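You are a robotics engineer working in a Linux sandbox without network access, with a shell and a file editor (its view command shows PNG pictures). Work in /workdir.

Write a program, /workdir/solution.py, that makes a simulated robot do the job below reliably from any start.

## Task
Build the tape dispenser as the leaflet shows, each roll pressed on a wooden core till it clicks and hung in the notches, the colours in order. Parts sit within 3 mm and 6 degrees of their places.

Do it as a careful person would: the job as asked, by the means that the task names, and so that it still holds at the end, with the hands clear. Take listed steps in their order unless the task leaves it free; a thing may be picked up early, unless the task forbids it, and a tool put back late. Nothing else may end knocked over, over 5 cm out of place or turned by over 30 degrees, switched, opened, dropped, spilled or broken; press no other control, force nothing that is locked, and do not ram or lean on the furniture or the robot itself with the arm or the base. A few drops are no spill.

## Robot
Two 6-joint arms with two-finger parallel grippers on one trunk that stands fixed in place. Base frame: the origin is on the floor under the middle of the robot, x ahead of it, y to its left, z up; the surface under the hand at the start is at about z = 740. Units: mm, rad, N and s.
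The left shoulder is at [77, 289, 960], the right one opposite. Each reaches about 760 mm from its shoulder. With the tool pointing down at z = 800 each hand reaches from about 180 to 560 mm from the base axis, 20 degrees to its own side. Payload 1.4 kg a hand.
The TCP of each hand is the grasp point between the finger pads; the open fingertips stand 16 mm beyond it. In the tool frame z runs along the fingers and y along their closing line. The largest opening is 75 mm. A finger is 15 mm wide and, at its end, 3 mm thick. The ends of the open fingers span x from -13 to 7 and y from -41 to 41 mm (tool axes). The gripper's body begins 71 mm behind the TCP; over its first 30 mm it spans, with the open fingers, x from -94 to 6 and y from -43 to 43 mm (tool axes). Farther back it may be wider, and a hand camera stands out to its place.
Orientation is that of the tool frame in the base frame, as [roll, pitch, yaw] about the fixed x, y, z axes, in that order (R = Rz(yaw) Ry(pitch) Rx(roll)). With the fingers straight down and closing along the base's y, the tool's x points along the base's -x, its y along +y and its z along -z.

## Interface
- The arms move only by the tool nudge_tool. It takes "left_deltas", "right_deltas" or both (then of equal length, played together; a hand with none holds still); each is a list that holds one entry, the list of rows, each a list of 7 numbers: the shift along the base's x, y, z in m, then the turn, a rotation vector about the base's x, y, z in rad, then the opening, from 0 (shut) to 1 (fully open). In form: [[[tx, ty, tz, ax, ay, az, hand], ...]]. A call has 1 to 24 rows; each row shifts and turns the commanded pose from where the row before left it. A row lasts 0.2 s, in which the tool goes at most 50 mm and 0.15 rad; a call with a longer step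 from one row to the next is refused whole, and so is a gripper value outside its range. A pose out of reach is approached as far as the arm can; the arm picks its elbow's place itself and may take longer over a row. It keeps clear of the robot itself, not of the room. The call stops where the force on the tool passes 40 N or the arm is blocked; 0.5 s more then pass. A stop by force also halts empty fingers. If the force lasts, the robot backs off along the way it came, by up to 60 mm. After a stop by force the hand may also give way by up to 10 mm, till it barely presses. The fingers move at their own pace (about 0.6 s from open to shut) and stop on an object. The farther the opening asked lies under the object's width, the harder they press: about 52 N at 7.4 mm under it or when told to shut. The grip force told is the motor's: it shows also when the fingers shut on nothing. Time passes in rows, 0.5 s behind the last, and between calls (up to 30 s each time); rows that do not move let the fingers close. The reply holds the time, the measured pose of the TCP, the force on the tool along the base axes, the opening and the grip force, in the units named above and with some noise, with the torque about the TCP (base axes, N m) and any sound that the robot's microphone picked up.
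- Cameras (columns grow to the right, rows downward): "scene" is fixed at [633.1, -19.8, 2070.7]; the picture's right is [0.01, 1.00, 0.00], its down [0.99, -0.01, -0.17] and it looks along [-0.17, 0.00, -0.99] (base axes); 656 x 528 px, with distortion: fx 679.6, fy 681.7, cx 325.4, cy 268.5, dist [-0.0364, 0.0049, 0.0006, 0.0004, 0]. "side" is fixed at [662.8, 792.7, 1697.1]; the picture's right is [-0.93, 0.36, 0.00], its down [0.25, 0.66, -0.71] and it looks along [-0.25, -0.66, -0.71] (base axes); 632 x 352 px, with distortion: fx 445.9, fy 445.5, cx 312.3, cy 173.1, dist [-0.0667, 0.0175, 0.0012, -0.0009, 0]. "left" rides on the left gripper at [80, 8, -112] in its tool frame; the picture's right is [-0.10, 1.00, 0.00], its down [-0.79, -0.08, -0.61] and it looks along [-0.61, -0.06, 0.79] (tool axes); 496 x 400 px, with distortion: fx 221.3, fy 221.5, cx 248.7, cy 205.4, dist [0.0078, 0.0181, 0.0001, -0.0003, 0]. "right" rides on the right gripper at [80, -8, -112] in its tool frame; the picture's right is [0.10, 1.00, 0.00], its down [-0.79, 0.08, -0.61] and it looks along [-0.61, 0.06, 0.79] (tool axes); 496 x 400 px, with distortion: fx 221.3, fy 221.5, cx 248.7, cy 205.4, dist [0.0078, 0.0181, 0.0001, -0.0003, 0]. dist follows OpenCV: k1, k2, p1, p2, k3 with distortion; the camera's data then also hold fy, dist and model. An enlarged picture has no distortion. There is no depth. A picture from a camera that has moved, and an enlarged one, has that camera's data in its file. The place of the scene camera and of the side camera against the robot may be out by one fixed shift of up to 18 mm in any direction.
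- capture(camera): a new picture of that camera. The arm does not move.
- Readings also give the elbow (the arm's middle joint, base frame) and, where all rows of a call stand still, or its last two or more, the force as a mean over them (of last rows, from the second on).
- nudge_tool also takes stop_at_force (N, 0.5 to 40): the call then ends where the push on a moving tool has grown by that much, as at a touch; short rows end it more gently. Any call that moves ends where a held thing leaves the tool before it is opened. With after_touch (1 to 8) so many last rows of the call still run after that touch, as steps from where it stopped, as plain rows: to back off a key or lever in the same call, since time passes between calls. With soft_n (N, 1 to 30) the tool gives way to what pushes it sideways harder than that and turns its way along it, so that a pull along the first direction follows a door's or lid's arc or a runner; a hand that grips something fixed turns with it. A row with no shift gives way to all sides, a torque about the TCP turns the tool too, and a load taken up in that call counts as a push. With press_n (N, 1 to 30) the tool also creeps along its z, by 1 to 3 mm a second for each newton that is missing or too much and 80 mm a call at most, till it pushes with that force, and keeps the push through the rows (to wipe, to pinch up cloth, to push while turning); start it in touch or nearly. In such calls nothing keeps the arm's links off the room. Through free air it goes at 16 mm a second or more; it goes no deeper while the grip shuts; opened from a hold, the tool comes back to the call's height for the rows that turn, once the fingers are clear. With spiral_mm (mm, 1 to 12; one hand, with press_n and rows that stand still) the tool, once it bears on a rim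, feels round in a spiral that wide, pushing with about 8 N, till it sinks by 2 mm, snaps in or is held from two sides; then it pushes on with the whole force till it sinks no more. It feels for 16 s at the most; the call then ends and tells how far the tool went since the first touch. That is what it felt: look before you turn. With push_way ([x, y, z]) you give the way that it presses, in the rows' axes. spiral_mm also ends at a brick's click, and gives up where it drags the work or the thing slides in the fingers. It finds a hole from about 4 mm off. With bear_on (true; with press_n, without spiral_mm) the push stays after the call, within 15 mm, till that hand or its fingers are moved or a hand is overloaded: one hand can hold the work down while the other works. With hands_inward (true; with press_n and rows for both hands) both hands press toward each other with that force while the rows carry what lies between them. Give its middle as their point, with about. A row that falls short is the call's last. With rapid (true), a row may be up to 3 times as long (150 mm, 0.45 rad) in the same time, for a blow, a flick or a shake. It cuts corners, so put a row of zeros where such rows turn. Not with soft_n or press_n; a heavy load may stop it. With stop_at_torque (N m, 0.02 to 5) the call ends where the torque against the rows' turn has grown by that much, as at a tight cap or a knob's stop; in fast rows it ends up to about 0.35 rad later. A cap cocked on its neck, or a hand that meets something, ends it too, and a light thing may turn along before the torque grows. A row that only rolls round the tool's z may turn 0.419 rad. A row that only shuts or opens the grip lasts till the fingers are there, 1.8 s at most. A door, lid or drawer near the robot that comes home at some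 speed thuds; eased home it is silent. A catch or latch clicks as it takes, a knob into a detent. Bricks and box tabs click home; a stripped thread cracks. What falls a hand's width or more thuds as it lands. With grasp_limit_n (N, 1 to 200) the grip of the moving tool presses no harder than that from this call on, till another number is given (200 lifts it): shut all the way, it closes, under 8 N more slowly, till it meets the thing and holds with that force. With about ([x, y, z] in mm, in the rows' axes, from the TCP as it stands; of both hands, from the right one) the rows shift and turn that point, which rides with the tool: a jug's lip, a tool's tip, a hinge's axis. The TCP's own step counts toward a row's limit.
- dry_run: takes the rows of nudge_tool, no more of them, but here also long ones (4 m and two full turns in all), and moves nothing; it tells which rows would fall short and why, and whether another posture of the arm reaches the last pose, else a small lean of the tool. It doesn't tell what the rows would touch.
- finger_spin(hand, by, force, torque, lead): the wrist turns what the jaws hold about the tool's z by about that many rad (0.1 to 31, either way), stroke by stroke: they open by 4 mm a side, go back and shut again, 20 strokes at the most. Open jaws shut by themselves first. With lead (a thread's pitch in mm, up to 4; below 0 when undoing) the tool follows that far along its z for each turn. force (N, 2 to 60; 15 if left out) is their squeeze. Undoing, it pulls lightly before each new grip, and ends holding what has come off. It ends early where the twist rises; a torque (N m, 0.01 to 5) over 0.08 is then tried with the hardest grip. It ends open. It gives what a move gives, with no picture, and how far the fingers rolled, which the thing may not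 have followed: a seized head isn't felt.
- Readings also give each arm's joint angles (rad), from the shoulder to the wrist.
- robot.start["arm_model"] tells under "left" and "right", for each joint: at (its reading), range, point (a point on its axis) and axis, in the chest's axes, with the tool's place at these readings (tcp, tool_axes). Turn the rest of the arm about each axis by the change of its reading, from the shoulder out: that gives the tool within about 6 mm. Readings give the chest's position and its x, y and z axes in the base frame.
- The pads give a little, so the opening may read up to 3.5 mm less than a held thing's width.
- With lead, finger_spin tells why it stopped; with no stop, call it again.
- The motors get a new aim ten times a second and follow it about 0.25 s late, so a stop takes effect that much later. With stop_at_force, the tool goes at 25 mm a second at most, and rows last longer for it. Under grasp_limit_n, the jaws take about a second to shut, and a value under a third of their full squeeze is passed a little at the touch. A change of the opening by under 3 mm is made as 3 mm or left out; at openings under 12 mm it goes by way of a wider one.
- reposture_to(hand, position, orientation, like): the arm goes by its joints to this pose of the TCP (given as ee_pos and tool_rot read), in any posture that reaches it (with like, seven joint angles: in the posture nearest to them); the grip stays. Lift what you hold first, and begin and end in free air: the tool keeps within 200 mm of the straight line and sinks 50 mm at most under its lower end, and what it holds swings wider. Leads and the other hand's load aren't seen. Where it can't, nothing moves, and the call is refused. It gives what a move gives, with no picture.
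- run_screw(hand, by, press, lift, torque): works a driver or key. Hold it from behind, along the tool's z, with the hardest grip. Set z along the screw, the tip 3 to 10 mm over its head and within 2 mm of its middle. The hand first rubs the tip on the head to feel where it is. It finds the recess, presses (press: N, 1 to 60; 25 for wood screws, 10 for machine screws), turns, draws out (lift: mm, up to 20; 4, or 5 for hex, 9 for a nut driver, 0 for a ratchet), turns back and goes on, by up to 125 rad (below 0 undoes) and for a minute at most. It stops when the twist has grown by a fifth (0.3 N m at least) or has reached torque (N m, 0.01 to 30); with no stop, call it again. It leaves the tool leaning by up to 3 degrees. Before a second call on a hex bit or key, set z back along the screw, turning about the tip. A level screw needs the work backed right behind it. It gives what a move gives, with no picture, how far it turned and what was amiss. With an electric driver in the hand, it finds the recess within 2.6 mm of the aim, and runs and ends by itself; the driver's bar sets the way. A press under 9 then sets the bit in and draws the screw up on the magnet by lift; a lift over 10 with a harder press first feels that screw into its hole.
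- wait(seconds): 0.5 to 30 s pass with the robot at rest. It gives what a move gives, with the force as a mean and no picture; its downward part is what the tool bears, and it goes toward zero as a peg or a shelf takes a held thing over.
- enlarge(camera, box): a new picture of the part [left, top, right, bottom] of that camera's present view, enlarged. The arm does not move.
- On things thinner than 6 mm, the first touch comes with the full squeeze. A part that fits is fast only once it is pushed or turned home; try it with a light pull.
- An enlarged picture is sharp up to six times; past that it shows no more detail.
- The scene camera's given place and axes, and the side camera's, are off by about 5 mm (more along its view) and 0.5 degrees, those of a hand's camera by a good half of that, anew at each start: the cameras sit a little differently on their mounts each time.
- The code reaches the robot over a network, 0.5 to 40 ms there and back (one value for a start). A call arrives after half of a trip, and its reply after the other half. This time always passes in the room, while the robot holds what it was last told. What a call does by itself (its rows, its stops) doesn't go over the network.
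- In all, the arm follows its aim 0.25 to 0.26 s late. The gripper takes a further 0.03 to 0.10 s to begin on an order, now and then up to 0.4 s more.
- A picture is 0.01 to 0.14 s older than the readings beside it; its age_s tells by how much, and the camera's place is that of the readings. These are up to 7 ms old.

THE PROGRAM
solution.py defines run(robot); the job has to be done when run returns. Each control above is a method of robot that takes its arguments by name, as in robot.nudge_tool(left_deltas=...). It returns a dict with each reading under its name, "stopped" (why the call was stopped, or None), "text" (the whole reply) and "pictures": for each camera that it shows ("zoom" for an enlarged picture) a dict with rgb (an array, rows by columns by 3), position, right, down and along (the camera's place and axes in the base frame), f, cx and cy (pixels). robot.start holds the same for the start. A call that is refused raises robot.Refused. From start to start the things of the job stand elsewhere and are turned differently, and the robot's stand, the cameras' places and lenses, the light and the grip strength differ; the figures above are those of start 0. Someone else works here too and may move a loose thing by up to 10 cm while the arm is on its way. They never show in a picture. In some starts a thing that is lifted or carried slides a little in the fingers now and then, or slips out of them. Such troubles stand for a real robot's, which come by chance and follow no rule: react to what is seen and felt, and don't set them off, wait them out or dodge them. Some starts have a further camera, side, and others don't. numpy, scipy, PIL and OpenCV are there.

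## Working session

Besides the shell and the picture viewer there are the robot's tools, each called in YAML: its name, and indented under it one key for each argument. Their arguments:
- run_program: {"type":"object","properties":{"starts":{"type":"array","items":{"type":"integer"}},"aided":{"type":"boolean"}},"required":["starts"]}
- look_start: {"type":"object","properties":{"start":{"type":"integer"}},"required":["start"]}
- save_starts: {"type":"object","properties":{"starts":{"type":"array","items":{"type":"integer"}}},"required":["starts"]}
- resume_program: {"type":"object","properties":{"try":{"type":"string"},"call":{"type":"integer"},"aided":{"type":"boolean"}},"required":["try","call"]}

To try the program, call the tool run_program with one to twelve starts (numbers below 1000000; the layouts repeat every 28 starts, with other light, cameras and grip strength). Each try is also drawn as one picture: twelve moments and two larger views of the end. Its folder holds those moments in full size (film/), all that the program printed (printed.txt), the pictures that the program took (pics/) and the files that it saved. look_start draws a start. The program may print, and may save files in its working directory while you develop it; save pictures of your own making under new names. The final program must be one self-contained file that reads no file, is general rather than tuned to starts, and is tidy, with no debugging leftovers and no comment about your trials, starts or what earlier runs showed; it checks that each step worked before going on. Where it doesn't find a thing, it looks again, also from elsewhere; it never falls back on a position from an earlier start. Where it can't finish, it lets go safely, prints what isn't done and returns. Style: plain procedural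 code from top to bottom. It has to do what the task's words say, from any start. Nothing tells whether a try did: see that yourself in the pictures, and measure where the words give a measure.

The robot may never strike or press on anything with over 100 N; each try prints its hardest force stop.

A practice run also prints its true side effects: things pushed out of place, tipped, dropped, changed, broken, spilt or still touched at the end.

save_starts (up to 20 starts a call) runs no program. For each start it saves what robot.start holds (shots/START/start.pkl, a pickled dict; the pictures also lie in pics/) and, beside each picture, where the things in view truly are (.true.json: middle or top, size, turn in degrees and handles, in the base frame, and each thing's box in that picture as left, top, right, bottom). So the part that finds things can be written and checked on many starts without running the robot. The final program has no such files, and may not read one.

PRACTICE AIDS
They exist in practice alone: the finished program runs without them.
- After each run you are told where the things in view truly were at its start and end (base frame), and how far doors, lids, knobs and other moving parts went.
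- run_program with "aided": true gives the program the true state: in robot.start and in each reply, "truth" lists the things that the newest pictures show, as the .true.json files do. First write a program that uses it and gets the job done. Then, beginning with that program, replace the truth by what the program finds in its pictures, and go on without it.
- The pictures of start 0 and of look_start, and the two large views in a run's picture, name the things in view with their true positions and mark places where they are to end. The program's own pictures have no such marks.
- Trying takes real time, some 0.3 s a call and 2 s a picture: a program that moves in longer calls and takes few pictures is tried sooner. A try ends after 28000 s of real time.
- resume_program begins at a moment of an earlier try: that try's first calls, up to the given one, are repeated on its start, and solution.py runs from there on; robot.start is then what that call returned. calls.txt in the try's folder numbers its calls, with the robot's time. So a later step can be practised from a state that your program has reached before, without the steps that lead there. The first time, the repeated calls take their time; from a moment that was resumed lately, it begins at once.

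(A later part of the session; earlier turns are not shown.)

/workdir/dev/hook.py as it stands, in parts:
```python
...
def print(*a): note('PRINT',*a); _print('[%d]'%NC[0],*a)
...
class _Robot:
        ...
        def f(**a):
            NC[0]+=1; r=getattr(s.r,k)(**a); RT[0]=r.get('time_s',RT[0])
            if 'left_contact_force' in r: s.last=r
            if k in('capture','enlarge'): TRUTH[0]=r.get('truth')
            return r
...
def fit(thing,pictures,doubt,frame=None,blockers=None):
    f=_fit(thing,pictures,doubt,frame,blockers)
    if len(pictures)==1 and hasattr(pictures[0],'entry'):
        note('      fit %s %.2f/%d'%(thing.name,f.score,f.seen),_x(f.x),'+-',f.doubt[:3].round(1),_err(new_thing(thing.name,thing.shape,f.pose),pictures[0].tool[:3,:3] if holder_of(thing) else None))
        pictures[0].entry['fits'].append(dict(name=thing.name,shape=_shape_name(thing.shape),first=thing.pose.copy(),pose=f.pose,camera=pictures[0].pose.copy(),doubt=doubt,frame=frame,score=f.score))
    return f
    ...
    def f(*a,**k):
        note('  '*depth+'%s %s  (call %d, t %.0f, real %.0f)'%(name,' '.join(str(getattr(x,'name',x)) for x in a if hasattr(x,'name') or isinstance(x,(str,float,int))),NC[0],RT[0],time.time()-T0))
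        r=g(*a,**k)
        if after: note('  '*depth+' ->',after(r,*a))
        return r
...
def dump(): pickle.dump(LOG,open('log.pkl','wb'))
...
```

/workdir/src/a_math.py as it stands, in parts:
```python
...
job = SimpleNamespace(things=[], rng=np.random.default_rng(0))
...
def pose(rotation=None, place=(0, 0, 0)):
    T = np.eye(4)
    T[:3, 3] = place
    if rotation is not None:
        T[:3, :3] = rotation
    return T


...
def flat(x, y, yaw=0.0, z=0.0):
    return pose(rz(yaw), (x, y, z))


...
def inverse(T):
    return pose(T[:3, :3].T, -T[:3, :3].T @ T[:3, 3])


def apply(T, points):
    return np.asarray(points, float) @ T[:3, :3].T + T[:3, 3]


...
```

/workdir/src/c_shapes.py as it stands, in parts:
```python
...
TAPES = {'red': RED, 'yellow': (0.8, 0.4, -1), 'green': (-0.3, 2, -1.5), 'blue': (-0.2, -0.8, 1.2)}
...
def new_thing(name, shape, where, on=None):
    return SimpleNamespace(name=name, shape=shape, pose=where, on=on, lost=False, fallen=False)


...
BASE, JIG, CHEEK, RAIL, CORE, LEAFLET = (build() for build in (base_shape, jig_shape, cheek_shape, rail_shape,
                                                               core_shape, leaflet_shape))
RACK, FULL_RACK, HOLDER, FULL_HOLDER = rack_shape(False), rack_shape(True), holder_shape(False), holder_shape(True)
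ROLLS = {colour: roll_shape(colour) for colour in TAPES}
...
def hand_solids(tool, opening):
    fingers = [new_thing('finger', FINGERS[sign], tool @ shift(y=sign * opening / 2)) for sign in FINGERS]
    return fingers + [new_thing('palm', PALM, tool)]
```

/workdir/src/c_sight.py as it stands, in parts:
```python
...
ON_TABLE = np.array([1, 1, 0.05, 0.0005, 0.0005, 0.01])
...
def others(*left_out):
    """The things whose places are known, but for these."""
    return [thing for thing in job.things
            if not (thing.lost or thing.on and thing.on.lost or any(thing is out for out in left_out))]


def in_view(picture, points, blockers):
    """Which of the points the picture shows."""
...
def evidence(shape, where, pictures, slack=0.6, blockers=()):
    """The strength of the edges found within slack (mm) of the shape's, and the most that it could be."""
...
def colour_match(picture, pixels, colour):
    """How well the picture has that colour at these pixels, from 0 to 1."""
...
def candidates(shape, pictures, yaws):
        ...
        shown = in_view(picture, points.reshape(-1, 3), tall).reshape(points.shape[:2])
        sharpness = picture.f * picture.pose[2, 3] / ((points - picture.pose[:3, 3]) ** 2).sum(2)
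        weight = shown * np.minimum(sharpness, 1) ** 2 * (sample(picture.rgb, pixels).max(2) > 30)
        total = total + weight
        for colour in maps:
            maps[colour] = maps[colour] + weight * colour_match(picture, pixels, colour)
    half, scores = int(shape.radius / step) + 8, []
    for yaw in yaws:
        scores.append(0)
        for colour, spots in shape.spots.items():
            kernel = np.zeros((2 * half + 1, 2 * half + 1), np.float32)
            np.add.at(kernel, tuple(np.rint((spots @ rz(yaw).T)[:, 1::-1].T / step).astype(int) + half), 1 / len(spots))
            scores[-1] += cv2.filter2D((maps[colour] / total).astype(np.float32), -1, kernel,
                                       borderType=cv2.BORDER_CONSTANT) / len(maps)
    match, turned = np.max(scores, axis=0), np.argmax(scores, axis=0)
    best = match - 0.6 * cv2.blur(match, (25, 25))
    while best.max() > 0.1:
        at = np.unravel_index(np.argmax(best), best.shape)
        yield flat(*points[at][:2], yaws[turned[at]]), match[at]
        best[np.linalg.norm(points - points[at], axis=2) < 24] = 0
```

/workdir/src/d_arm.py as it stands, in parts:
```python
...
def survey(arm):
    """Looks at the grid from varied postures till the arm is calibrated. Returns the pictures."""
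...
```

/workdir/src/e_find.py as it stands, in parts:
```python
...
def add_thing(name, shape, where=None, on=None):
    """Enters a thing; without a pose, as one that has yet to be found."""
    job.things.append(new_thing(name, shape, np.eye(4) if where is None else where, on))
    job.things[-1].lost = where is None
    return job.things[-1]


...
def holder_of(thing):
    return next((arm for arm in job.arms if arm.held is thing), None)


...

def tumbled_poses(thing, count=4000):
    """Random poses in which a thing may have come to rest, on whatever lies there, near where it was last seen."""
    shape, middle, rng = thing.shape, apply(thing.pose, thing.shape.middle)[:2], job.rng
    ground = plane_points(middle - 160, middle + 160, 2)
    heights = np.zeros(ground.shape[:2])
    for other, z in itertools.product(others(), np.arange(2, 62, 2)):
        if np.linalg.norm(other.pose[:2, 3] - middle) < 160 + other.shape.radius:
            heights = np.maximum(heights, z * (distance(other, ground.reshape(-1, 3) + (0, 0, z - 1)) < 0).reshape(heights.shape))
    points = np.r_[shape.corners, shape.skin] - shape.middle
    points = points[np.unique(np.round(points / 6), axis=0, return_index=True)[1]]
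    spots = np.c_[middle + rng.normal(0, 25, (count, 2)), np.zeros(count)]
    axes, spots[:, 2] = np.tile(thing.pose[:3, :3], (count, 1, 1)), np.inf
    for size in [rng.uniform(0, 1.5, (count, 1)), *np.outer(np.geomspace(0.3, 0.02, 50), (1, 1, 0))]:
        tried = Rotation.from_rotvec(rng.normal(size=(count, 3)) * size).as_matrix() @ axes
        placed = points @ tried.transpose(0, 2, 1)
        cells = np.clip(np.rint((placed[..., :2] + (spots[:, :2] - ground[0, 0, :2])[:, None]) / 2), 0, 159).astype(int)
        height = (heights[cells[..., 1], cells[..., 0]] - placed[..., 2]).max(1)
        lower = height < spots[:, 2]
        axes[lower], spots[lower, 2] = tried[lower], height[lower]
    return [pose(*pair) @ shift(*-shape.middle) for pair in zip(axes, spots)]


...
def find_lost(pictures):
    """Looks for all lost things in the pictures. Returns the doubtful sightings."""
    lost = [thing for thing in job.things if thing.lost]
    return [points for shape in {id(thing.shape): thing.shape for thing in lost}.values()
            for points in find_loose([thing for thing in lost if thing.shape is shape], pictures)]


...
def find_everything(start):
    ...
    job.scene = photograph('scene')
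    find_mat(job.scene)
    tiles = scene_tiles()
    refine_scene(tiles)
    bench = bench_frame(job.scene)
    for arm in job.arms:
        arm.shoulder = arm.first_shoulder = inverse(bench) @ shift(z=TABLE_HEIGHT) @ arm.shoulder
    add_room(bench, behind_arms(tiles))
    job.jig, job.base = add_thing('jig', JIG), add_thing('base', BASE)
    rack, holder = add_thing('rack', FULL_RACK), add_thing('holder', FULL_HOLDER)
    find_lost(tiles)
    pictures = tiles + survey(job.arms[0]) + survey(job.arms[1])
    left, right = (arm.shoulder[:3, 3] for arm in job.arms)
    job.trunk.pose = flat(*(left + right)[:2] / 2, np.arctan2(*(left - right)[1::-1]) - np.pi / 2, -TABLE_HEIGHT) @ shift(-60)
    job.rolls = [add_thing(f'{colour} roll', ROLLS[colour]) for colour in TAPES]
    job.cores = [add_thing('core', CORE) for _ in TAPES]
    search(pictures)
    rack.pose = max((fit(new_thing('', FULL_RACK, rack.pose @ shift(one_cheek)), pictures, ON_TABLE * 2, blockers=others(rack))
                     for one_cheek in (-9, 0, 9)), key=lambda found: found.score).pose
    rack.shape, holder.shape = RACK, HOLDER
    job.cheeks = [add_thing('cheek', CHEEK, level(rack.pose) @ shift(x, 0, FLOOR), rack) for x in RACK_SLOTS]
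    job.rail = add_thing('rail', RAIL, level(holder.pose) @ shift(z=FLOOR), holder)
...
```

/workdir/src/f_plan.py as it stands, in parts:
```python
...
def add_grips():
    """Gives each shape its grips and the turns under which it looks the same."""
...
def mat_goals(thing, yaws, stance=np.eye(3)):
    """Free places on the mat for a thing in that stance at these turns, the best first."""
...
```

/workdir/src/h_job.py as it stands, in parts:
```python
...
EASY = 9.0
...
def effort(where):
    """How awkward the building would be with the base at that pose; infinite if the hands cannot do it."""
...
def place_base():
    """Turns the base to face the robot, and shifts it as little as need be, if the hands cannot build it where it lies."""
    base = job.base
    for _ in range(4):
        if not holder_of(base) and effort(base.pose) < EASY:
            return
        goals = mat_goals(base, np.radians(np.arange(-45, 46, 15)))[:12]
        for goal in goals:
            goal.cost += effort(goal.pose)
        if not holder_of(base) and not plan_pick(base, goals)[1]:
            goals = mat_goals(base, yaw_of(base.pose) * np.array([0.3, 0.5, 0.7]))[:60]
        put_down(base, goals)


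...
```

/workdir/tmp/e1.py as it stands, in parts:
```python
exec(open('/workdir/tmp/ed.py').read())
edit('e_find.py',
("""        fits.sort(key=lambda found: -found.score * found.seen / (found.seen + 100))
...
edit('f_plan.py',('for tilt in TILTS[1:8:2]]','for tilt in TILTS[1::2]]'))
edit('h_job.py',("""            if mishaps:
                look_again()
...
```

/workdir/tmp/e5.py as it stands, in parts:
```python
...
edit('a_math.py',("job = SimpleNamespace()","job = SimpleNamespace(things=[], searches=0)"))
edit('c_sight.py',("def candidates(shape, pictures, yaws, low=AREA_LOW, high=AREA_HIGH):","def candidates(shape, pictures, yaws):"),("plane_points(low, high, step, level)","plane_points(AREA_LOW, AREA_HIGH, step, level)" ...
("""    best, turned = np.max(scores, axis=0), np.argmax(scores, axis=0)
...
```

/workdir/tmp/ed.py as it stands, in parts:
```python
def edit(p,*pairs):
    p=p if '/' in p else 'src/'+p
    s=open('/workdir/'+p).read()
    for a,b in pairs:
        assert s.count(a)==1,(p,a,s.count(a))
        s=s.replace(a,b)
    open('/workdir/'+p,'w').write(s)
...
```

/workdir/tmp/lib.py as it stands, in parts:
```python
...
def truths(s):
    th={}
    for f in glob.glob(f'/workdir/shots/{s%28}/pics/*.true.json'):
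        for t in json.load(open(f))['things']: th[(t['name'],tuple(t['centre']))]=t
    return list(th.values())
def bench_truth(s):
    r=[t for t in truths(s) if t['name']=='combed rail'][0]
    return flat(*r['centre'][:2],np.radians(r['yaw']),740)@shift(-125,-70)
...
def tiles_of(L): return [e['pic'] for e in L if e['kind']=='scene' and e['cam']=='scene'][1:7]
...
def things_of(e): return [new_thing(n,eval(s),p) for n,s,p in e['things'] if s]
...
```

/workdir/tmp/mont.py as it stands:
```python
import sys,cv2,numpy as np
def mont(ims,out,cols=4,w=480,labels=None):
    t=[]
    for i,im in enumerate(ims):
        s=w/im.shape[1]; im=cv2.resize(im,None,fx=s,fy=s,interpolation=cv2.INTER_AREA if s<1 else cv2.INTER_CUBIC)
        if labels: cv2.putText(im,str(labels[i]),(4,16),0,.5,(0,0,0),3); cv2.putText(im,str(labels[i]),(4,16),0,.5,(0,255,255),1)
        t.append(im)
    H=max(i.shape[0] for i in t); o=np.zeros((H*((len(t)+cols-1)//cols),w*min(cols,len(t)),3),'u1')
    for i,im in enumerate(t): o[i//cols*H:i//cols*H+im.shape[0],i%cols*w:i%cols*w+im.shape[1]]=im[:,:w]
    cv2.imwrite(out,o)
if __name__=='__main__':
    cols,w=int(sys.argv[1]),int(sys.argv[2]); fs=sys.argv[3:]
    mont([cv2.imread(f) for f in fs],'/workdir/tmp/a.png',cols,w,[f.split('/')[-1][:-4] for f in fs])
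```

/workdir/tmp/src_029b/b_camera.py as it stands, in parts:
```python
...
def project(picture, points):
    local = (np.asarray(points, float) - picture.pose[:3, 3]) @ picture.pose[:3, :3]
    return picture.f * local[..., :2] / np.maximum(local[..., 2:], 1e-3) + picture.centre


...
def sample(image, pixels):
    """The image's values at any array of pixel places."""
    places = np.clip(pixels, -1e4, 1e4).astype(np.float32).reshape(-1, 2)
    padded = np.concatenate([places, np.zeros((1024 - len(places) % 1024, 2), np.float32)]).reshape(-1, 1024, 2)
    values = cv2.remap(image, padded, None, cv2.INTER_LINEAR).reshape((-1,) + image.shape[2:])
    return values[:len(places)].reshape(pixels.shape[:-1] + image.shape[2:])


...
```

```bash
cd /workdir && sed -i "s/    last=\[i for i in S if not any.*/    last=S[:16][-1]/" tmp/cache.py && rm tmp/cache/* && (python tmp/cache.py 0 & python tmp/cache.py 1; wait) 2>&1 | tail; ls tmp/cache | wc -l; sed -n 5,13p tmp/lib.py
cat > tmp/reg.py <<'E'
exec(open('/workdir/tmp/lib.py').read())
add_grips()
STARTS=sorted(int(f.split('/')[-1][:-4]) for f in glob.glob('/workdir/tmp/cache/*.pkl'))
def cached(s):
    c=pickle.load(open(f'/workdir/tmp/cache/{s}.pkl','rb')); L=c['log']
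    for e in L:
        p=e['pic']; p.rgb=cv2.imdecode(p.rgb,1)[...,::-1].astype('f4'); p.chroma=None; p.hand=hand_solids(p.pose@inverse(e['eye']),e['width']) if 'eye' in e else []
    S=[e for e in L if e['kind']=='sight']; job.arms=[]
    job.things=[t for t in things_of(S[-1]) if t.name in('trunk','leaflet')]
    return tiles_of(L),[e['pic'] for e in S if e['pic'].support]
E
python - <<'E'
exec(open('/workdir/tmp/reg.py').read())
print(bench_truth(8))
E
```

```text
Traceback (most recent call last):
  File "/workdir/tmp/cache.py", line 9, in <module>
    last=S[:16][-1]
         ~~~~~~^^^^
IndexError: list index out of range
45
def load_start(s): return pickle.load(open(f'/workdir/shots/{s}/start.pkl','rb'))
def truths(s):
    th={}
    for f in glob.glob(f'/workdir/shots/{s%28}/pics/*.true.json'):
        for t in json.load(open(f))['things']: th[(t['name'],tuple(t['centre']))]=t
    return list(th.values())
def bench_truth(s):
    r=[t for t in truths(s) if t['name']=='combed rail'][0]
    return flat(*r['centre'][:2],np.radians(r['yaw']),740)@shift(-125,-70)
[[ -0.71   0.71   0.   593.89]
 [ -0.71  -0.71   0.   261.89]
 [  0.     0.     1.   740.  ]
 [  0.     0.     0.     1.  ]]
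```

```bash
cd /workdir && sed -i "s/    last=S\[:16\]\[-1\]/    if len(S)<16: continue\n    last=S[:16][-1]/; s/\[k::2\]/[k::2][::-1]/" tmp/cache.py && (python tmp/cache.py 0 & python tmp/cache.py 1; wait) 2>&1 | tail; ls tmp/cache | wc -l
cat > tmp/reg1.py <<'E'
exec(open('/workdir/tmp/reg.py').read())
def parts(shape,where,pics):
    out=[]
    for c,sp in shape.spots.items():
        pts=apply(where,sp); num=0; den=.15
        for p in pics:
            px=project(p,pts); sh=p.f*p.pose[2,3]/((pts-p.pose[:3,3])**2).sum(1); w=in_view(p,pts,others())*np.minimum(sh,1)**2*(sample(p.rgb,px).max(1)>30)
            num=num+w*colour_match(p,px,c); den=den+w
        out.append((num/den).mean())
    return np.array(out)
R=[]
for s in STARTS:
    T,P=cached(s)
    r=np.concatenate([parts(sh,w,pics) for pics in (T,T+P) for sh,w in ((FULL_HOLDER,flat(124.5,70,0)),(FULL_RACK,flat(110,180,0)),(JIG,flat(494.5,180,0)))])
    R.append(r)
    if r.min()<.3: print(s,r.round(2))
print(np.percentile(R,[0,5,25,50],axis=0).round(2))
E
python tmp/reg1.py
```

```text
68
150 [0.27 0.79 0.8  0.61 0.73 0.6  0.47 0.89 0.84 0.66 0.78 0.65]
260 [0.3  0.41 0.85 0.41 0.87 0.83 0.58 0.88 0.86 0.5  0.82 0.8 ]
[[0.27 0.41 0.73 0.39 0.64 0.35 0.47 0.83 0.81 0.43 0.69 0.55]
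 [0.45 0.77 0.79 0.42 0.72 0.45 0.51 0.87 0.84 0.49 0.72 0.6 ]
 [0.51 0.84 0.84 0.54 0.8  0.58 0.57 0.89 0.86 0.56 0.78 0.67]
 [0.59 0.87 0.86 0.62 0.84 0.63 0.6  0.9  0.87 0.61 0.83 0.71]]
```

```bash
cd /workdir && python - <<'E'
exec(open('/workdir/tmp/ed.py').read())
edit('c_sight.py',("""        scores.append(0)
""","""        scores.append(1)
"""),("""            scores[-1] += cv2.filter2D((maps[colour] / total).astype(np.float32), -1, kernel,
                                       borderType=cv2.BORDER_CONSTANT) / len(maps)
""","""            shares = cv2.filter2D((maps[colour] / total).astype(np.float32), -1, kernel, borderType=cv2.BORDER_CONSTANT)
            scores[-1] *= np.abs(shares) ** (1 / len(maps))
"""))
edit('e_find.py',("""    job.jig, job.base = add_thing('jig', JIG), add_thing('base', BASE)
    rack, holder = add_thing('rack', FULL_RACK), add_thing('holder', FULL_HOLDER)
    find_lost(tiles)
    pictures = tiles + survey(job.arms[0]) + survey(job.arms[1])
""","""    job.jig, job.base = add_thing('jig', JIG), add_thing('base', BASE)
    rack, holder = add_thing('rack', FULL_RACK), add_thing('holder', FULL_HOLDER)
    find_lost(tiles)
    pictures = tiles + survey(job.arms[0]) + survey(job.arms[1])
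    job.jig.lost = job.base.lost = rack.lost = holder.lost = True
"""))
E
sed -n 165,190p src/c_shapes.py | cut -c1-200
cat > tmp/reg2.py <<'E'
exec(open('/workdir/tmp/reg.py').read())
REC=[]; _fr=fit_resting
def fit_resting(thing,*a,**k):
    f=_fr(thing,*a,**k); REC.append((thing.name,thing.shape,f)); return f
FIX={'jig':(494.5,180),'rack':(110,180),'holder':(124.5,70)}
def true_spots(s,name):
    if name in FIX: return [np.array(FIX[name])]
    B=inverse(bench_truth(s)); return [apply(B,t['centre'])[:2] for t in truths(s) if name.replace(' roll',' tape') in t['name']]
def off(s,name,shape,where): return min([np.linalg.norm(apply(where,shape.middle)[:2]-c) for c in true_spots(s,name)]+[999])
OUT={}
ss=[int(x) for x in sys.argv[2:]] or STARTS[int(sys.argv[1])::2]
for s in ss:
    T,P=cached(s); t0=time.time()
    job.jig,job.base=add_thing('jig',JIG),add_thing('base',BASE); fx=[job.jig,job.base,add_thing('rack',FULL_RACK),add_thing('holder',FULL_HOLDER)]
    find_lost(T); txt=['T:%s'%t.name+('lost' if t.lost else 'off') for t in fx if t.lost or off(s,t.name,t.shape,t.pose)>5]
    for t in fx: t.lost=True
    th=fx+[add_thing(f'{c} roll',ROLLS[c]) for c in TAPES]+[add_thing('core',CORE) for _ in TAPES]; REC.clear()
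    find_lost(T+P); res={}
    for name in dict.fromkeys(t.name for t in th):
        mine=[t for t in th if t.name==name]; F=[f for n,sh,f in REC if n==name]; sh=mine[0].shape
        good=[f.merit for f in F if any(not t.lost and f.pose is t.pose for t in mine)]; bad=[f.merit for f in F if f.score>.55 and off(s,name,sh,f.pose)>6]
        res[name]=(min(good+[9]),max(bad+[0]))
        for t in mine:
            if t.lost: txt.append(name+' LOST')
            elif off(s,name,sh,t.pose)>3: txt.append(name+' OFF %.0f'%off(s,name,sh,t.pose))
        if res[name][0]-res[name][1]<.2: txt.append('%s margin %.2f/%.2f'%(name,*res[name]))
    OUT[s]=res; print(s,'%.0fs'%(time.time()-t0),'; '.join(txt),flush=True)
pickle.dump(OUT,open(f'tmp/reg2_{sys.argv[1]}.pkl','wb'))
E
export OMP_NUM_THREADS=1 OPENBLAS_NUM_THREADS=1; (python tmp/reg2.py 0 > tmp/r0.txt 2>&1 & python tmp/reg2.py 1 > tmp/r1.txt 2>&1 ; wait); cat tmp/r0.txt tmp/r1.txt | grep -v 's $'
```

```text
def core_pieces():
    body = np.r_[drum(15.3, ROLL_SEAT, 21.7), ring(14, 23, sides=32)]
    return [drum(3.75, 0, 28, 12), drum(17.5, CORE_PIN, ROLL_SEAT), body]


def core_shape():
    _, flange, body = core_pieces()
    return make_shape(core_pieces(), [outline(flange, WARM, 4), outline(body, WARM, 3), circle(3.4, 28, PALE)],
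                      core=np.r_[ring(7, 20, sides=8), ring(12, 20, sides=12)])


def roll_shape(colour, z=0.0, core=()):
    """A roll whose lower face lies at z, on the given pieces of a core or by itself."""
    tape = drum(24, z, z + 15, 40)
    edges = [outline(tape, TAPES[colour], 4), circle(17, z + 15, PALE), circle(15.7, z + 15, DARK)]
    return make_shape([tape, *core], edges + [outline(piece, ANY, 4) for piece in core[1:2]],
                      **{colour: ring(20.7, z + 15, sides=16)})


def leaflet_shape():
    front = np.array([(-210, 0, 0), (210, 0, 0), (210, 146, 263), (-210, 146, 263)], float)
    return make_shape([np.r_[front, block((-210, 210), (0.1, 190), (0, 1))]], [rim(front, PALE, 8)])
Still running in the background as job /tmp/bash_jobs.1000/ee4c6f5207fe (pid 11319).
```

```bash
cd /workdir && cat tmp/r0.txt tmp/r1.txt | grep -v 's $'; cat tmp/r0.txt tmp/r1.txt | wc -l; for s in 261 262 263 264 265; do echo == $s; grep -E "^(DROP|FOUND|LOST|PRINT|search|find_fallen|place_base|put_|  pick|  hand_over)" runs/034_start$s/debug.txt | cut -c1-130; done
```

```text
112 87s base margin 1.11/0.95; rack margin 0.92/0.74; holder margin 1.05/0.89
114 97s base margin 1.13/0.95; rack margin 0.98/0.84; holder margin 1.07/0.90; core margin 0.91/0.88
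116 78s base margin 1.12/0.96; holder margin 1.08/0.91; core LOST
121 80s base margin 1.10/0.92; rack margin 0.97/0.80; holder margin 1.09/0.92
125 69s base margin 1.12/0.95; holder margin 1.06/0.88
128 62s base margin 1.11/0.92; rack margin 1.00/0.85; holder margin 1.05/0.88
145 79s base margin 1.11/0.95; rack margin 0.93/0.81; holder margin 1.06/0.89
113 95s base margin 1.11/0.96; holder margin 1.08/0.91
115 97s base margin 1.11/0.96; rack margin 0.95/0.77; holder margin 1.07/0.89
119 79s base margin 1.13/0.99; rack margin 0.92/0.77; holder margin 1.09/0.90; core margin 0.82/0.74
123 66s base margin 1.15/0.99; core LOST
126 51s base margin 1.11/0.96; rack margin 0.94/0.78; holder margin 1.09/0.90
129 83s base margin 1.12/1.00; rack margin 0.94/0.79; holder margin 1.08/0.94
146 75s base margin 1.14/0.97; holder margin 1.05/0.90
14
== 261
search   (call 54, t 132, real 87)
place_base   (call 54, t 132, real 215)
put_down base  (call 54, t 132, real 243)
put_away left  (call 54, t 132, real 243)
put_away right  (call 54, t 132, real 243)
  pick base right  (call 54, t 132, real 243)
put_away left  (call 72, t 189, real 270)
put_away right  (call 72, t 189, real 270)
  pick cheek left  (call 72, t 189, real 270)
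DROP cheek from [257.7 147.8  82. ] call 88
PRINT mishap: the cheek is not in the left hand
search   (call 98, t 234, real 299)
search_near cheek  (call 98, t 234, real 300)
find_fallen cheek  (call 113, t 273, real 321)
FOUND cheek on None [188.8 166.3  23.4] ERR [ 42.88 -13.93  -9.1 ] tilt 0/73.7 -135.0
place_base   (call 113, t 273, real 471)
put_down base  (call 113, t 273, real 497)
put_away left  (call 113, t 273, real 497)
put_away right  (call 113, t 273, real 497)
  pick base left  (call 113, t 273, real 497)
PRINT mishap: the base is not in the left hand
put_away left  (call 128, t 338, real 522)
put_away right  (call 128, t 338, real 522)
search   (call 136, t 345, real 531)
FOUND base on None [307.9  98.7   8. ] ERR [ 0.01 -0.21 -0.  ] tilt 0/0.0 -165.0
place_base   (call 136, t 345, real 535)
put_down base  (call 136, t 345, real 558)
put_away left  (call 136, t 345, real 558)
put_away right  (call 136, t 345, real 558)
  pick base left  (call 136, t 345, real 558)
put_down base  (call 157, t 392, real 593)
put_away left  (call 157, t 392, real 593)
put_away right  (call 157, t 392, real 593)
  pick base left  (call 157, t 392, real 593)
put_down base  (call 177, t 427, real 622)
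put_away left  (call 177, t 427, real 622)
put_away right  (call 177, t 427, real 622)
  pick base left  (call 177, t 427, real 622)
put_down base  (call 194, t 459, real 654)
put_away left  (call 194, t 459, real 654)
put_away right  (call 194, t 459, real 654)
  pick base left  (call 194, t 459, real 654)
put_away left  (call 212, t 492, real 671)
put_away right  (call 212, t 492, real 671)
PRINT mishap: no hand can take the cheek
search   (call 220, t 500, real 680)
place_base   (call 220, t 500, real 680)
put_down base  (call 220, t 500, real 693)
put_away left  (call 220, t 500, real 693)
put_away right  (call 220, t 500, real 693)
  pick base left  (call 220, t 500, real 693)
put_down base  (call 239, t 542, real 728)
put_away left  (call 239, t 542, real 728)
put_away right  (call 239, t 542, real 728)
  pick base left  (call 239, t 542, real 729)
put_down base  (call 258, t 578, real 760)
put_away left  (call 258, t 578, real 760)
put_away right  (call 258, t 578, real 760)
  pick base left  (call 258, t 578, real 760)
PRINT mishap: the base is not in the left hand
put_away left  (call 269, t 603, real 772)
put_away right  (call 269, t 603, real 772)
search   (call 277, t 610, real 779)
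FOUND base on None [292.5 115.5   8. ] ERR [ 0.13 -0.36 -0.  ] tilt 0/0.0 -136.0
place_base   (call 277, t 610, real 781)
put_down base  (call 277, t 610, real 792)
put_away left  (call 277, t 610, real 792)
put_away right  (call 277, t 610, real 792)
  pick base left  (call 277, t 610, real 792)
put_down base  (call 298, t 655, real 835)
put_away left  (call 298, t 655, real 835)
put_away right  (call 298, t 655, real 835)
  pick base left  (call 298, t 655, real 835)
put_down base  (call 317, t 696, real 874)
put_away left  (call 317, t 696, real 874)
put_away right  (call 317, t 696, real 874)
  pick base left  (call 317, t 696, real 874)
put_down base  (call 336, t 737, real 914)
put_away left  (call 336, t 737, real 914)
put_away right  (call 336, t 737, real 914)
  pick base left  (call 336, t 737, real 915)
PRINT mishap: the base is not in the left hand
search   (call 357, t 779, real 936)
FOUND base on None [292.4 112.4   8. ] ERR [ 0.05 -0.63 -0.  ] tilt 0/0.0 -135.0
place_base   (call 357, t 779, real 939)
put_down base  (call 357, t 779, real 955)
put_away left  (call 357, t 779, real 955)
put_away right  (call 357, t 779, real 955)
  pick base left  (call 357, t 779, real 955)
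put_down base  (call 377, t 829, real 998)
put_away left  (call 377, t 829, real 998)
put_away right  (call 377, t 829, real 998)
  pick base left  (call 377, t 829, real 998)
put_down base  (call 398, t 872, real 1038)
put_away left  (call 398, t 872, real 1038)
put_away right  (call 398, t 872, real 1038)
  pick base left  (call 398, t 872, real 1039)
put_down base  (call 416, t 911, real 1072)
put_away left  (call 416, t 911, real 1072)
put_away right  (call 416, t 911, real 1072)
  pick base left  (call 416, t 911, real 1072)
put_away left  (call 434, t 948, real 1092)
put_away right  (call 434, t 948, real 1092)
PRINT mishap: no hand can take the cheek
put_away left  (call 434, t 948, real 1093)
put_away right  (call 434, t 948, real 1093)
PRINT not done: setting in a cheek, setting in a cheek, setting in a cheek, setting in a cheek, setting in a cheek, setting in a r
== 262
search   (call 51, t 114, real 78)
place_base   (call 51, t 114, real 195)
put_away left  (call 51, t 114, real 198)
put_away right  (call 51, t 114, real 198)
  pick cheek left  (call 51, t 114, real 198)
DROP cheek from [295.  197.   83.9] call 64
PRINT mishap: the cheek is not in the left hand
search   (call 74, t 178, real 231)
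search_near cheek  (call 74, t 178, real 232)
find_fallen cheek  (call 84, t 199, real 246)
LOST cheek on None [294.7 196.6  84.1] ERR [ 0.11  0.33 40.64] tilt 0/0.5 -93.0
PRINT         ^^^^^^^^^^^^^^^^^^^^^^^^^^^^^
== 263
search   (call 55, t 131, real 89)
place_base   (call 55, t 131, real 243)
put_away left  (call 55, t 131, real 244)
put_away right  (call 55, t 131, real 244)
  pick cheek left  (call 55, t 131, real 244)
DROP cheek from [363.4 103.3  96.8] call 73
PRINT mishap: the cheek is not in the left hand
search   (call 83, t 205, real 282)
FOUND cheek on base [364.1 105.4  34.5] ERR [ 0.2   0.16 -4.  ] tilt 6/0.0 -126.0
put_away left  (call 83, t 205, real 283)
put_away right  (call 83, t 205, real 283)
  pick cheek left  (call 83, t 205, real 283)
DROP cheek from [237.9 164.1  82.4] call 97
PRINT mishap: the cheek is not in the left hand
put_away left  (call 99, t 231, real 298)
put_away right  (call 99, t 231, real 298)
search   (call 107, t 238, real 307)
search_near cheek  (call 107, t 238, real 309)
find_fallen cheek  (call 117, t 256, real 319)
LOST cheek on None [237.1 164.   82.4] ERR [ 0.45 -4.91 46.9 ] tilt 14/1.3 -131.0
PRINT         ^^^^^^^^^^^^^^^^^^^^^^^^^^^^^
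== 264
search   (call 53, t 123, real 82)
place_base   (call 53, t 123, real 223)
put_down base  (call 53, t 123, real 257)
put_away left  (call 53, t 123, real 257)
put_away right  (call 53, t 123, real 257)
  pick base left  (call 53, t 123, real 257)
put_down base  (call 74, t 191, real 313)
put_away left  (call 74, t 191, real 313)
put_away right  (call 74, t 191, real 313)
  pick base right  (call 74, t 191, real 313)
put_away left  (call 97, t 246, real 343)
put_away right  (call 97, t 246, real 343)
  pick cheek left  (call 97, t 246, real 343)
put_away left  (call 120, t 283, real 368)
put_away right  (call 120, t 283, real 368)
  pick cheek left  (call 120, t 283, real 368)
put_away left  (call 140, t 308, real 390)
put_away right  (call 140, t 308, real 390)
  pick cheek left  (call 140, t 308, real 390)
DROP cheek from [258.8 140.8  84.2] call 151
PRINT mishap: the cheek is not in the left hand
search   (call 161, t 334, real 413)
search_near cheek  (call 161, t 334, real 415)
find_fallen cheek  (call 171, t 351, real 426)
FOUND cheek on None [220.9 135.9  17.1] ERR [ 0.23 -0.42 -0.4 ] tilt 113/67.0 90.0
put_away left  (call 171, t 351, real 556)
put_away right  (call 171, t 351, real 556)
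  pick cheek left  (call 171, t 351, real 556)
  hand_over left  (call 181, t 394, real 573)
put_away left  (call 211, t 453, real 620)
put_away right  (call 211, t 453, real 620)
  pick cheek left  (call 211, t 453, real 620)
DROP cheek from [202.6 150.5  82.6] call 226
PRINT mishap: the cheek is not in the left hand
search   (call 236, t 489, real 646)
search_near cheek  (call 236, t 489, real 647)
find_fallen cheek  (call 246, t 506, real 656)
FOUND cheek on None [255.4 117.1  23.6] ERR [-49.22  -0.26 -10.88] tilt 0/86.0 -90.0
put_away left  (call 246, t 506, real 726)
put_away right  (call 246, t 506, real 726)
  pick cheek left  (call 246, t 506, real 726)
PRINT mishap: the cheek is not in the left hand
put_away left  (call 259, t 553, real 743)
put_away right  (call 259, t 553, real 743)
search   (call 267, t 560, real 752)
search_near cheek  (call 267, t 560, real 752)
find_fallen cheek  (call 277, t 581, real 764)
LOST cheek on None [257.  116.2  23.6] ERR [-47.61  -1.15 -10.89] tilt 0/86.0 -90.0
PRINT         ^^^^^^^^^^^^^^^^^^^^^^^^^^^^^
== 265
search   (call 52, t 115, real 74)
place_base   (call 52, t 115, real 201)
put_away left  (call 52, t 115, real 203)
put_away right  (call 52, t 115, real 203)
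  pick cheek left  (call 52, t 115, real 203)
DROP cheek from [339.6 181.1  84.4] call 66
PRINT mishap: the cheek is not in the left hand
search   (call 76, t 180, real 236)
search_near cheek  (call 76, t 180, real 237)
find_fallen cheek  (call 86, t 199, real 247)
FOUND cheek on None [340.1 180.6  42.4] ERR [ 0.45 -0.66 -1.08] tilt 0/0.2 -78.0
place_base   (call 86, t 199, real 388)
put_away left  (call 86, t 199, real 390)
put_away right  (call 86, t 199, real 390)
  pick cheek right  (call 86, t 199, real 390)
put_away left  (call 111, t 268, real 423)
put_away right  (call 111, t 268, real 423)
  pick cheek left  (call 111, t 268, real 423)
DROP cheek from [246.  185.1  82.7] call 126
PRINT mishap: the cheek is not in the left hand
search   (call 136, t 304, real 447)
search_near cheek  (call 136, t 304, real 449)
find_fallen cheek  (call 146, t 320, real 460)
FOUND cheek on None [245.4 182.9  42.4] ERR [-0.33 -0.37 -1.06] tilt 0/0.4 -82.0
put_away left  (call 146, t 320, real 564)
put_away right  (call 146, t 320, real 564)
  pick cheek left  (call 146, t 320, real 564)
put_away left  (call 166, t 374, real 590)
put_away right  (call 166, t 374, real 590)
  pick cheek left  (call 166, t 374, real 590)
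DROP cheek from [296.9 163.6  84.1] call 178
PRINT mishap: the cheek is not in the left hand
search   (call 188, t 400, real 609)
FOUND cheek on base [298.  163.7  34.2] ERR [ 0.27  0.47 -0.31] tilt 0/0.1 -77.0
put_away left  (call 188, t 400, real 610)
put_away right  (call 188, t 400, real 610)
  pick cheek left  (call 188, t 400, real 610)
put_away left  (call 217, t 449, real 648)
put_away right  (call 217, t 449, real 648)
  pick cheek left  (call 217, t 449, real 648)
put_away left  (call 251, t 490, real 680)
put_away right  (call 251, t 490, real 680)
  pick rail left  (call 251, t 490, real 680)
search   (call 291, t 542, real 721)
put_away left  (call 291, t 542, real 721)
put_away right  (call 291, t 542, real 721)
PRINT the dispenser is built
```

```bash
cd /workdir && python - <<'E'
exec(open('/workdir/tmp/ed.py').read())
edit('e_find.py',("""    spots = np.c_[middle + rng.normal(0, 25, (count, 2)), np.zeros(count)]
""","""    violence = np.minimum(rng.uniform(0, 1.3, (count, 1)) ** 3, 1)
    spots = np.c_[middle + rng.normal(size=(count, 2)) * (3 + 22 * violence ** 0.5), np.zeros(count)]
"""),
("""@ axes
        placed""","""@ axes
        placed"""),
("rng.normal(size=(count, 3)) * size)","rng.normal(size=(count, 3)) * size * violence)"),
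("def tumbled_poses(thing, count=4000)","def tumbled_poses(thing, count=5000)"))
edit('h_job.py',("""        if not holder_of(base) and effort(base.pose) < EASY:
            return
        goals = mat_goals(base, np.radians(np.arange(-45, 46, 15)))[:12]
        for goal in goals:
            goal.cost += effort(goal.pose)
""","""        present = np.inf if holder_of(base) else effort(base.pose)
        goals = mat_goals(base, np.radians(np.arange(-45, 46, 15)))[:12] if present > EASY else []
        for goal in goals:
            goal.cost += effort(goal.pose)
        if all(goal.cost >= present for goal in goals):
            return
"""))
E
sed -n '/^def tumbled_poses/,/^def shown_well/p' src/e_find.py; cat tmp/r0.txt tmp/r1.txt | sed -E 's/(base|rack|holder) margin [0-9./]+;? ?//g' | grep -v 's $'; cat tmp/r0.txt tmp/r1.txt | wc -l
```

```text
def tumbled_poses(thing, count=5000):
    """Random poses in which a thing may have come to rest, on whatever lies there, near where it was last seen."""
    shape, middle, rng = thing.shape, apply(thing.pose, thing.shape.middle)[:2], job.rng
    ground = plane_points(middle - 160, middle + 160, 2)
    heights = np.zeros(ground.shape[:2])
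    for other, z in itertools.product(others(), np.arange(2, 62, 2)):
        if np.linalg.norm(other.pose[:2, 3] - middle) < 160 + other.shape.radius:
            heights = np.maximum(heights, z * (distance(other, ground.reshape(-1, 3) + (0, 0, z - 1)) < 0).reshape(heights.shape))
    points = np.r_[shape.corners, shape.skin] - shape.middle
    points = points[np.unique(np.round(points / 6), axis=0, return_index=True)[1]]
    violence = np.minimum(rng.uniform(0, 1.3, (count, 1)) ** 3, 1)
    spots = np.c_[middle + rng.normal(size=(count, 2)) * (3 + 22 * violence ** 0.5), np.zeros(count)]
    axes, spots[:, 2] = np.tile(thing.pose[:3, :3], (count, 1, 1)), np.inf
    for size in [rng.uniform(0, 1.5, (count, 1)), *np.outer(np.geomspace(0.3, 0.02, 50), (1, 1, 0))]:
        tried = Rotation.from_rotvec(rng.normal(size=(count, 3)) * size * violence).as_matrix() @ axes
        placed = points @ tried.transpose(0, 2, 1)
        cells = np.clip(np.rint((placed[..., :2] + (spots[:, :2] - ground[0, 0, :2])[:, None]) / 2), 0, 159).astype(int)
        height = (heights[cells[..., 1], cells[..., 0]] - placed[..., 2]).max(1)
        lower = height < spots[:, 2]
        axes[lower], spots[lower, 2] = tried[lower], height[lower]
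    return [pose(*pair) @ shift(*-shape.middle) for pair in zip(axes, spots)]


def find_fallen(thing, pictures):
    """Looks in close pictures for a lost thing that may lie in any way, and enters it if it is found."""
    def promise(guess):
        found, expected = evidence(thing.shape, guess, pictures, 2.5, others())
        return found / (expected + 100)

    fits = [SimpleNamespace(pose=guess) for guess in sorted(tumbled_poses(thing), key=promise, reverse=True)]
    for count, doubt in ((80, (5, 5, 1.5, 0.08, 0.08, 0.15)), (15, (3, 3, 2, 0.1, 0.1, 0.08)), (5, (1, 1, 1, 0.05, 0.05, 0.03))):
        fits = [fit(new_thing('', thing.shape, found.pose), pictures, doubt, shift(*apply(found.pose, thing.shape.middle)), others())
                for found in fits[:count]]
        fits = [found for found in fits if room_for(apply(found.pose, thing.shape.skin), 0 * thing.shape.skin[:, 0], others()) > -4]
        fits.sort(key=lambda found: -found.score * found.seen / (found.seen + 100))
    if fits and fits[0].score > 0.67:
        end_for_end = thing.shape is RAIL and fits[0].pose[:3, 0] @ thing.pose[:3, 0] < 0
        move_thing(thing, fits[0].pose @ flat(0, 0, np.pi * end_for_end))
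        thing.lost, thing.fallen, thing.on = False, False, None


def shown_well(picture, spots):
114 97s core margin 0.91/0.88
116 78s core LOST
148 86s core margin 0.96/0.76
154 65s core LOST
119 79s core margin 0.82/0.74
123 66s core LOST
168 66s red roll LOST
32
```

```bash
cd /workdir && sleep 240; cat tmp/r0.txt tmp/r1.txt | sed -E 's/(base|rack|holder) margin [0-9./]+;? ?//g' | grep -v 's $'; cat tmp/r0.txt tmp/r1.txt | wc -l; python - <<'E'
import re
T=open('/workdir/tmp/r0.txt').read()+open('/workdir/tmp/r1.txt').read()
for k in('base','rack','holder'):
    v=sorted((round(float(a)-float(b),2),a,s) for s,a,b in re.findall(r'^(\d+) .*?%s margin ([\d.]+)/([\d.]+)'%k,T,re.M)); print(k,v[:6])
E
```

```text
114 97s core margin 0.91/0.88
116 78s core LOST
148 86s core margin 0.96/0.76
154 65s core LOST
193 83s core margin 0.81/0.71
201 70s red roll LOST
228 77s core LOST
237 95s core LOST
253 99s jig margin 1.05/0.88; 
260 102s T:holderoff; 
119 79s core margin 0.82/0.74
123 66s core LOST
168 66s red roll LOST
196 73s red roll LOST
200 83s T:rackoff; core LOST
229 61s red roll LOST
231 80s green roll LOST
238 85s core LOST
64
base [(0.11, '1.09', '161'), (0.11, '1.09', '193'), (0.11, '1.14', '231'), (0.12, '1.12', '129'), (0.13, '1.07', '171'), (0.13, '1.08', '155')]
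rack [(0.05, '0.89', '192'), (0.07, '0.92', '250'), (0.08, '0.92', '228'), (0.09, '0.92', '171'), (0.1, '0.94', '201'), (0.11, '0.89', '193')]
holder [(0.11, '1.07', '232'), (0.13, '1.06', '176'), (0.13, '1.07', '231'), (0.14, '1.04', '235'), (0.14, '1.08', '129'), (0.14, '1.08', '249')]
```

```bash
cd /workdir && sleep 120; cat >> tmp/reg2.py <<'E'
E
sed -i "s/txt.append('%s margin %.2f\/%.2f'%(name,\*res\[name\]))/txt.append('%s margin %.2f\/%.2f'%(name,*res[name])+' '.join(' %s:%.2f,%.2f'%(apply(f.pose,sh.middle).round(),f.score,f.merit) for f in F if f.score>.55 and f.merit>res[name][0]-.15)*(len(sys.argv)>2))/" tmp/reg2.py; export OMP_NUM_THREADS=1 OPENBLAS_NUM_THREADS=1; (python tmp/reg2.py 8 192 114 & python tmp/reg2.py 9 250 193; wait)
```

```text
250 134s base margin 1.12/0.96 [302. 145.   8.]:0.87,1.12  [302. 145.   8.]:0.87,0.99; rack margin 0.92/0.85 [110. 180.  29.]:0.70,0.92  [ 84. 180.  30.]:0.64,0.85  [122. 180.  30.]:0.64,0.85  [121. 180.  30.]:0.65,0.83  [110. 180.  30.]:0.70,0.82; holder margin 1.08/0.92 [124.  70.  14.]:0.85,1.08  [124.  71.  14.]:0.85,0.97
192 143s base margin 1.10/0.95 [319. 190.   8.]:0.87,1.10  [319. 190.   8.]:0.87,0.99; rack margin 0.89/0.84 [110. 180.  29.]:0.67,0.89  [ 84. 180.  29.]:0.64,0.84  [110. 180.  29.]:0.68,0.80; holder margin 1.07/0.88 [125.  70.  14.]:0.84,1.07  [125.  70.  14.]:0.84,0.96
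193 93s base margin 1.09/0.98 [302. 186.   8.]:0.87,1.09  [273. 187.   8.]:0.78,0.98  [331. 184.   8.]:0.75,0.95  [302. 186.   8.]:0.87,0.99; rack margin 0.89/0.78 [110. 180.  29.]:0.68,0.89  [ 74. 180.  29.]:0.55,0.75  [124. 180.  30.]:0.61,0.78  [110. 180.  29.]:0.67,0.79; holder margin 1.08/0.89 [125.  71.  14.]:0.85,1.08  [125.  71.  14.]:0.85,0.97; core margin 0.81/0.71 [660. 320.  14.]:0.67,0.90  [436.  59.  14.]:0.82,1.01  [582. 344.  14.]:0.62,0.81  [346.  -3.  14.]:0.83,0.99  [429.  57.  17.]:0.61,0.71
114 98s base margin 1.13/0.95 [288. 135.   8.]:0.87,1.13  [288. 135.   8.]:0.87,0.99; rack margin 0.98/0.84 [110. 180.  30.]:0.75,0.98  [ 84. 180.  30.]:0.62,0.84  [110. 180.  30.]:0.75,0.87; holder margin 1.07/0.90 [124.  70.  14.]:0.85,1.07  [124.  70.  14.]:0.85,0.97; core margin 0.91/0.88 [456. 216.  21.]:0.77,1.03  [533. 216.  21.]:0.75,1.00  [421. 123.  15.]:0.76,0.99  [629. 304.  14.]:0.68,0.91  [464. 219.  14.]:0.76,0.88
```

```bash
cd /workdir && cat > tmp/reg3.py <<'E'
exec(open('/workdir/tmp/reg.py').read())
for s in [int(x) for x in sys.argv[1:]]:
    T,P=cached(s); pics=T+P; t0=time.time(); out=[]
    for dx in (0,-36,-26,-10,10,26,36):
        f=fit(new_thing('',FULL_RACK,flat(110+dx,180,0)),pics,ON_TABLE*2,blockers=others())
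        a,b=evidence(RACK,f.pose,pics,blockers=others()+[new_thing('',FULL_RACK,f.pose)])
        out.append('%.0f: %.2f %.2f'%(f.pose[0,3]-110,f.score,a/b))
    print(s,' | '.join(out),'%.0fs'%(time.time()-t0),flush=True)
E
export OMP_NUM_THREADS=1 OPENBLAS_NUM_THREADS=1; (python tmp/reg3.py 192 228 200 201 260 & python tmp/reg3.py 250 193 171 115 150; wait)
```

```text
192 -0: 0.65 0.84 | -36: 0.51 0.55 | -26: 0.51 0.58 | -12: 0.51 0.61 | 11: 0.53 0.61 | 24: 0.45 0.51 | 36: 0.48 0.54 10s
250 -0: 0.67 0.85 | -36: 0.51 0.56 | -26: 0.52 0.59 | -11: 0.54 0.65 | 11: 0.54 0.62 | 25: 0.46 0.53 | 36: 0.50 0.55 11s
228 -0: 0.68 0.85 | -36: 0.52 0.55 | -26: 0.50 0.59 | -12: 0.52 0.65 | 10: 0.53 0.63 | 27: 0.46 0.55 | 36: 0.50 0.54 11s
193 -0: 0.66 0.84 | -36: 0.50 0.52 | -26: 0.48 0.60 | -8: 0.50 0.66 | 10: 0.49 0.65 | 24: 0.43 0.52 | 36: 0.49 0.54 10s
200 -0: 0.65 0.82 | -37: 0.51 0.55 | -26: 0.50 0.64 | -9: 0.60 0.66 | 9: 0.52 0.68 | 25: 0.50 0.56 | 35: 0.49 0.53 9s
171 -0: 0.69 0.85 | -36: 0.50 0.51 | -26: 0.48 0.59 | -8: 0.51 0.65 | 10: 0.52 0.65 | 27: 0.44 0.51 | 36: 0.52 0.53 9s
115 -0: 0.65 0.83 | -36: 0.51 0.59 | -26: 0.46 0.60 | -11: 0.54 0.66 | 10: 0.48 0.61 | 25: 0.45 0.49 | 36: 0.49 0.49 8s
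201 -0: 0.69 0.85 | -36: 0.51 0.54 | -26: 0.50 0.58 | -10: 0.52 0.62 | 10: 0.52 0.62 | 27: 0.48 0.52 | 36: 0.50 0.52 10s
150 -0: 0.63 0.83 | -36: 0.46 0.49 | -26: 0.49 0.52 | -10: 0.49 0.62 | 11: 0.56 0.62 | 21: 0.47 0.59 | 36: 0.42 0.47 7s
260 -0: 0.68 0.85 | -36: 0.52 0.55 | -26: 0.52 0.57 | -11: 0.51 0.67 | 10: 0.57 0.63 | 25: 0.45 0.53 | 36: 0.45 0.47 9s
```

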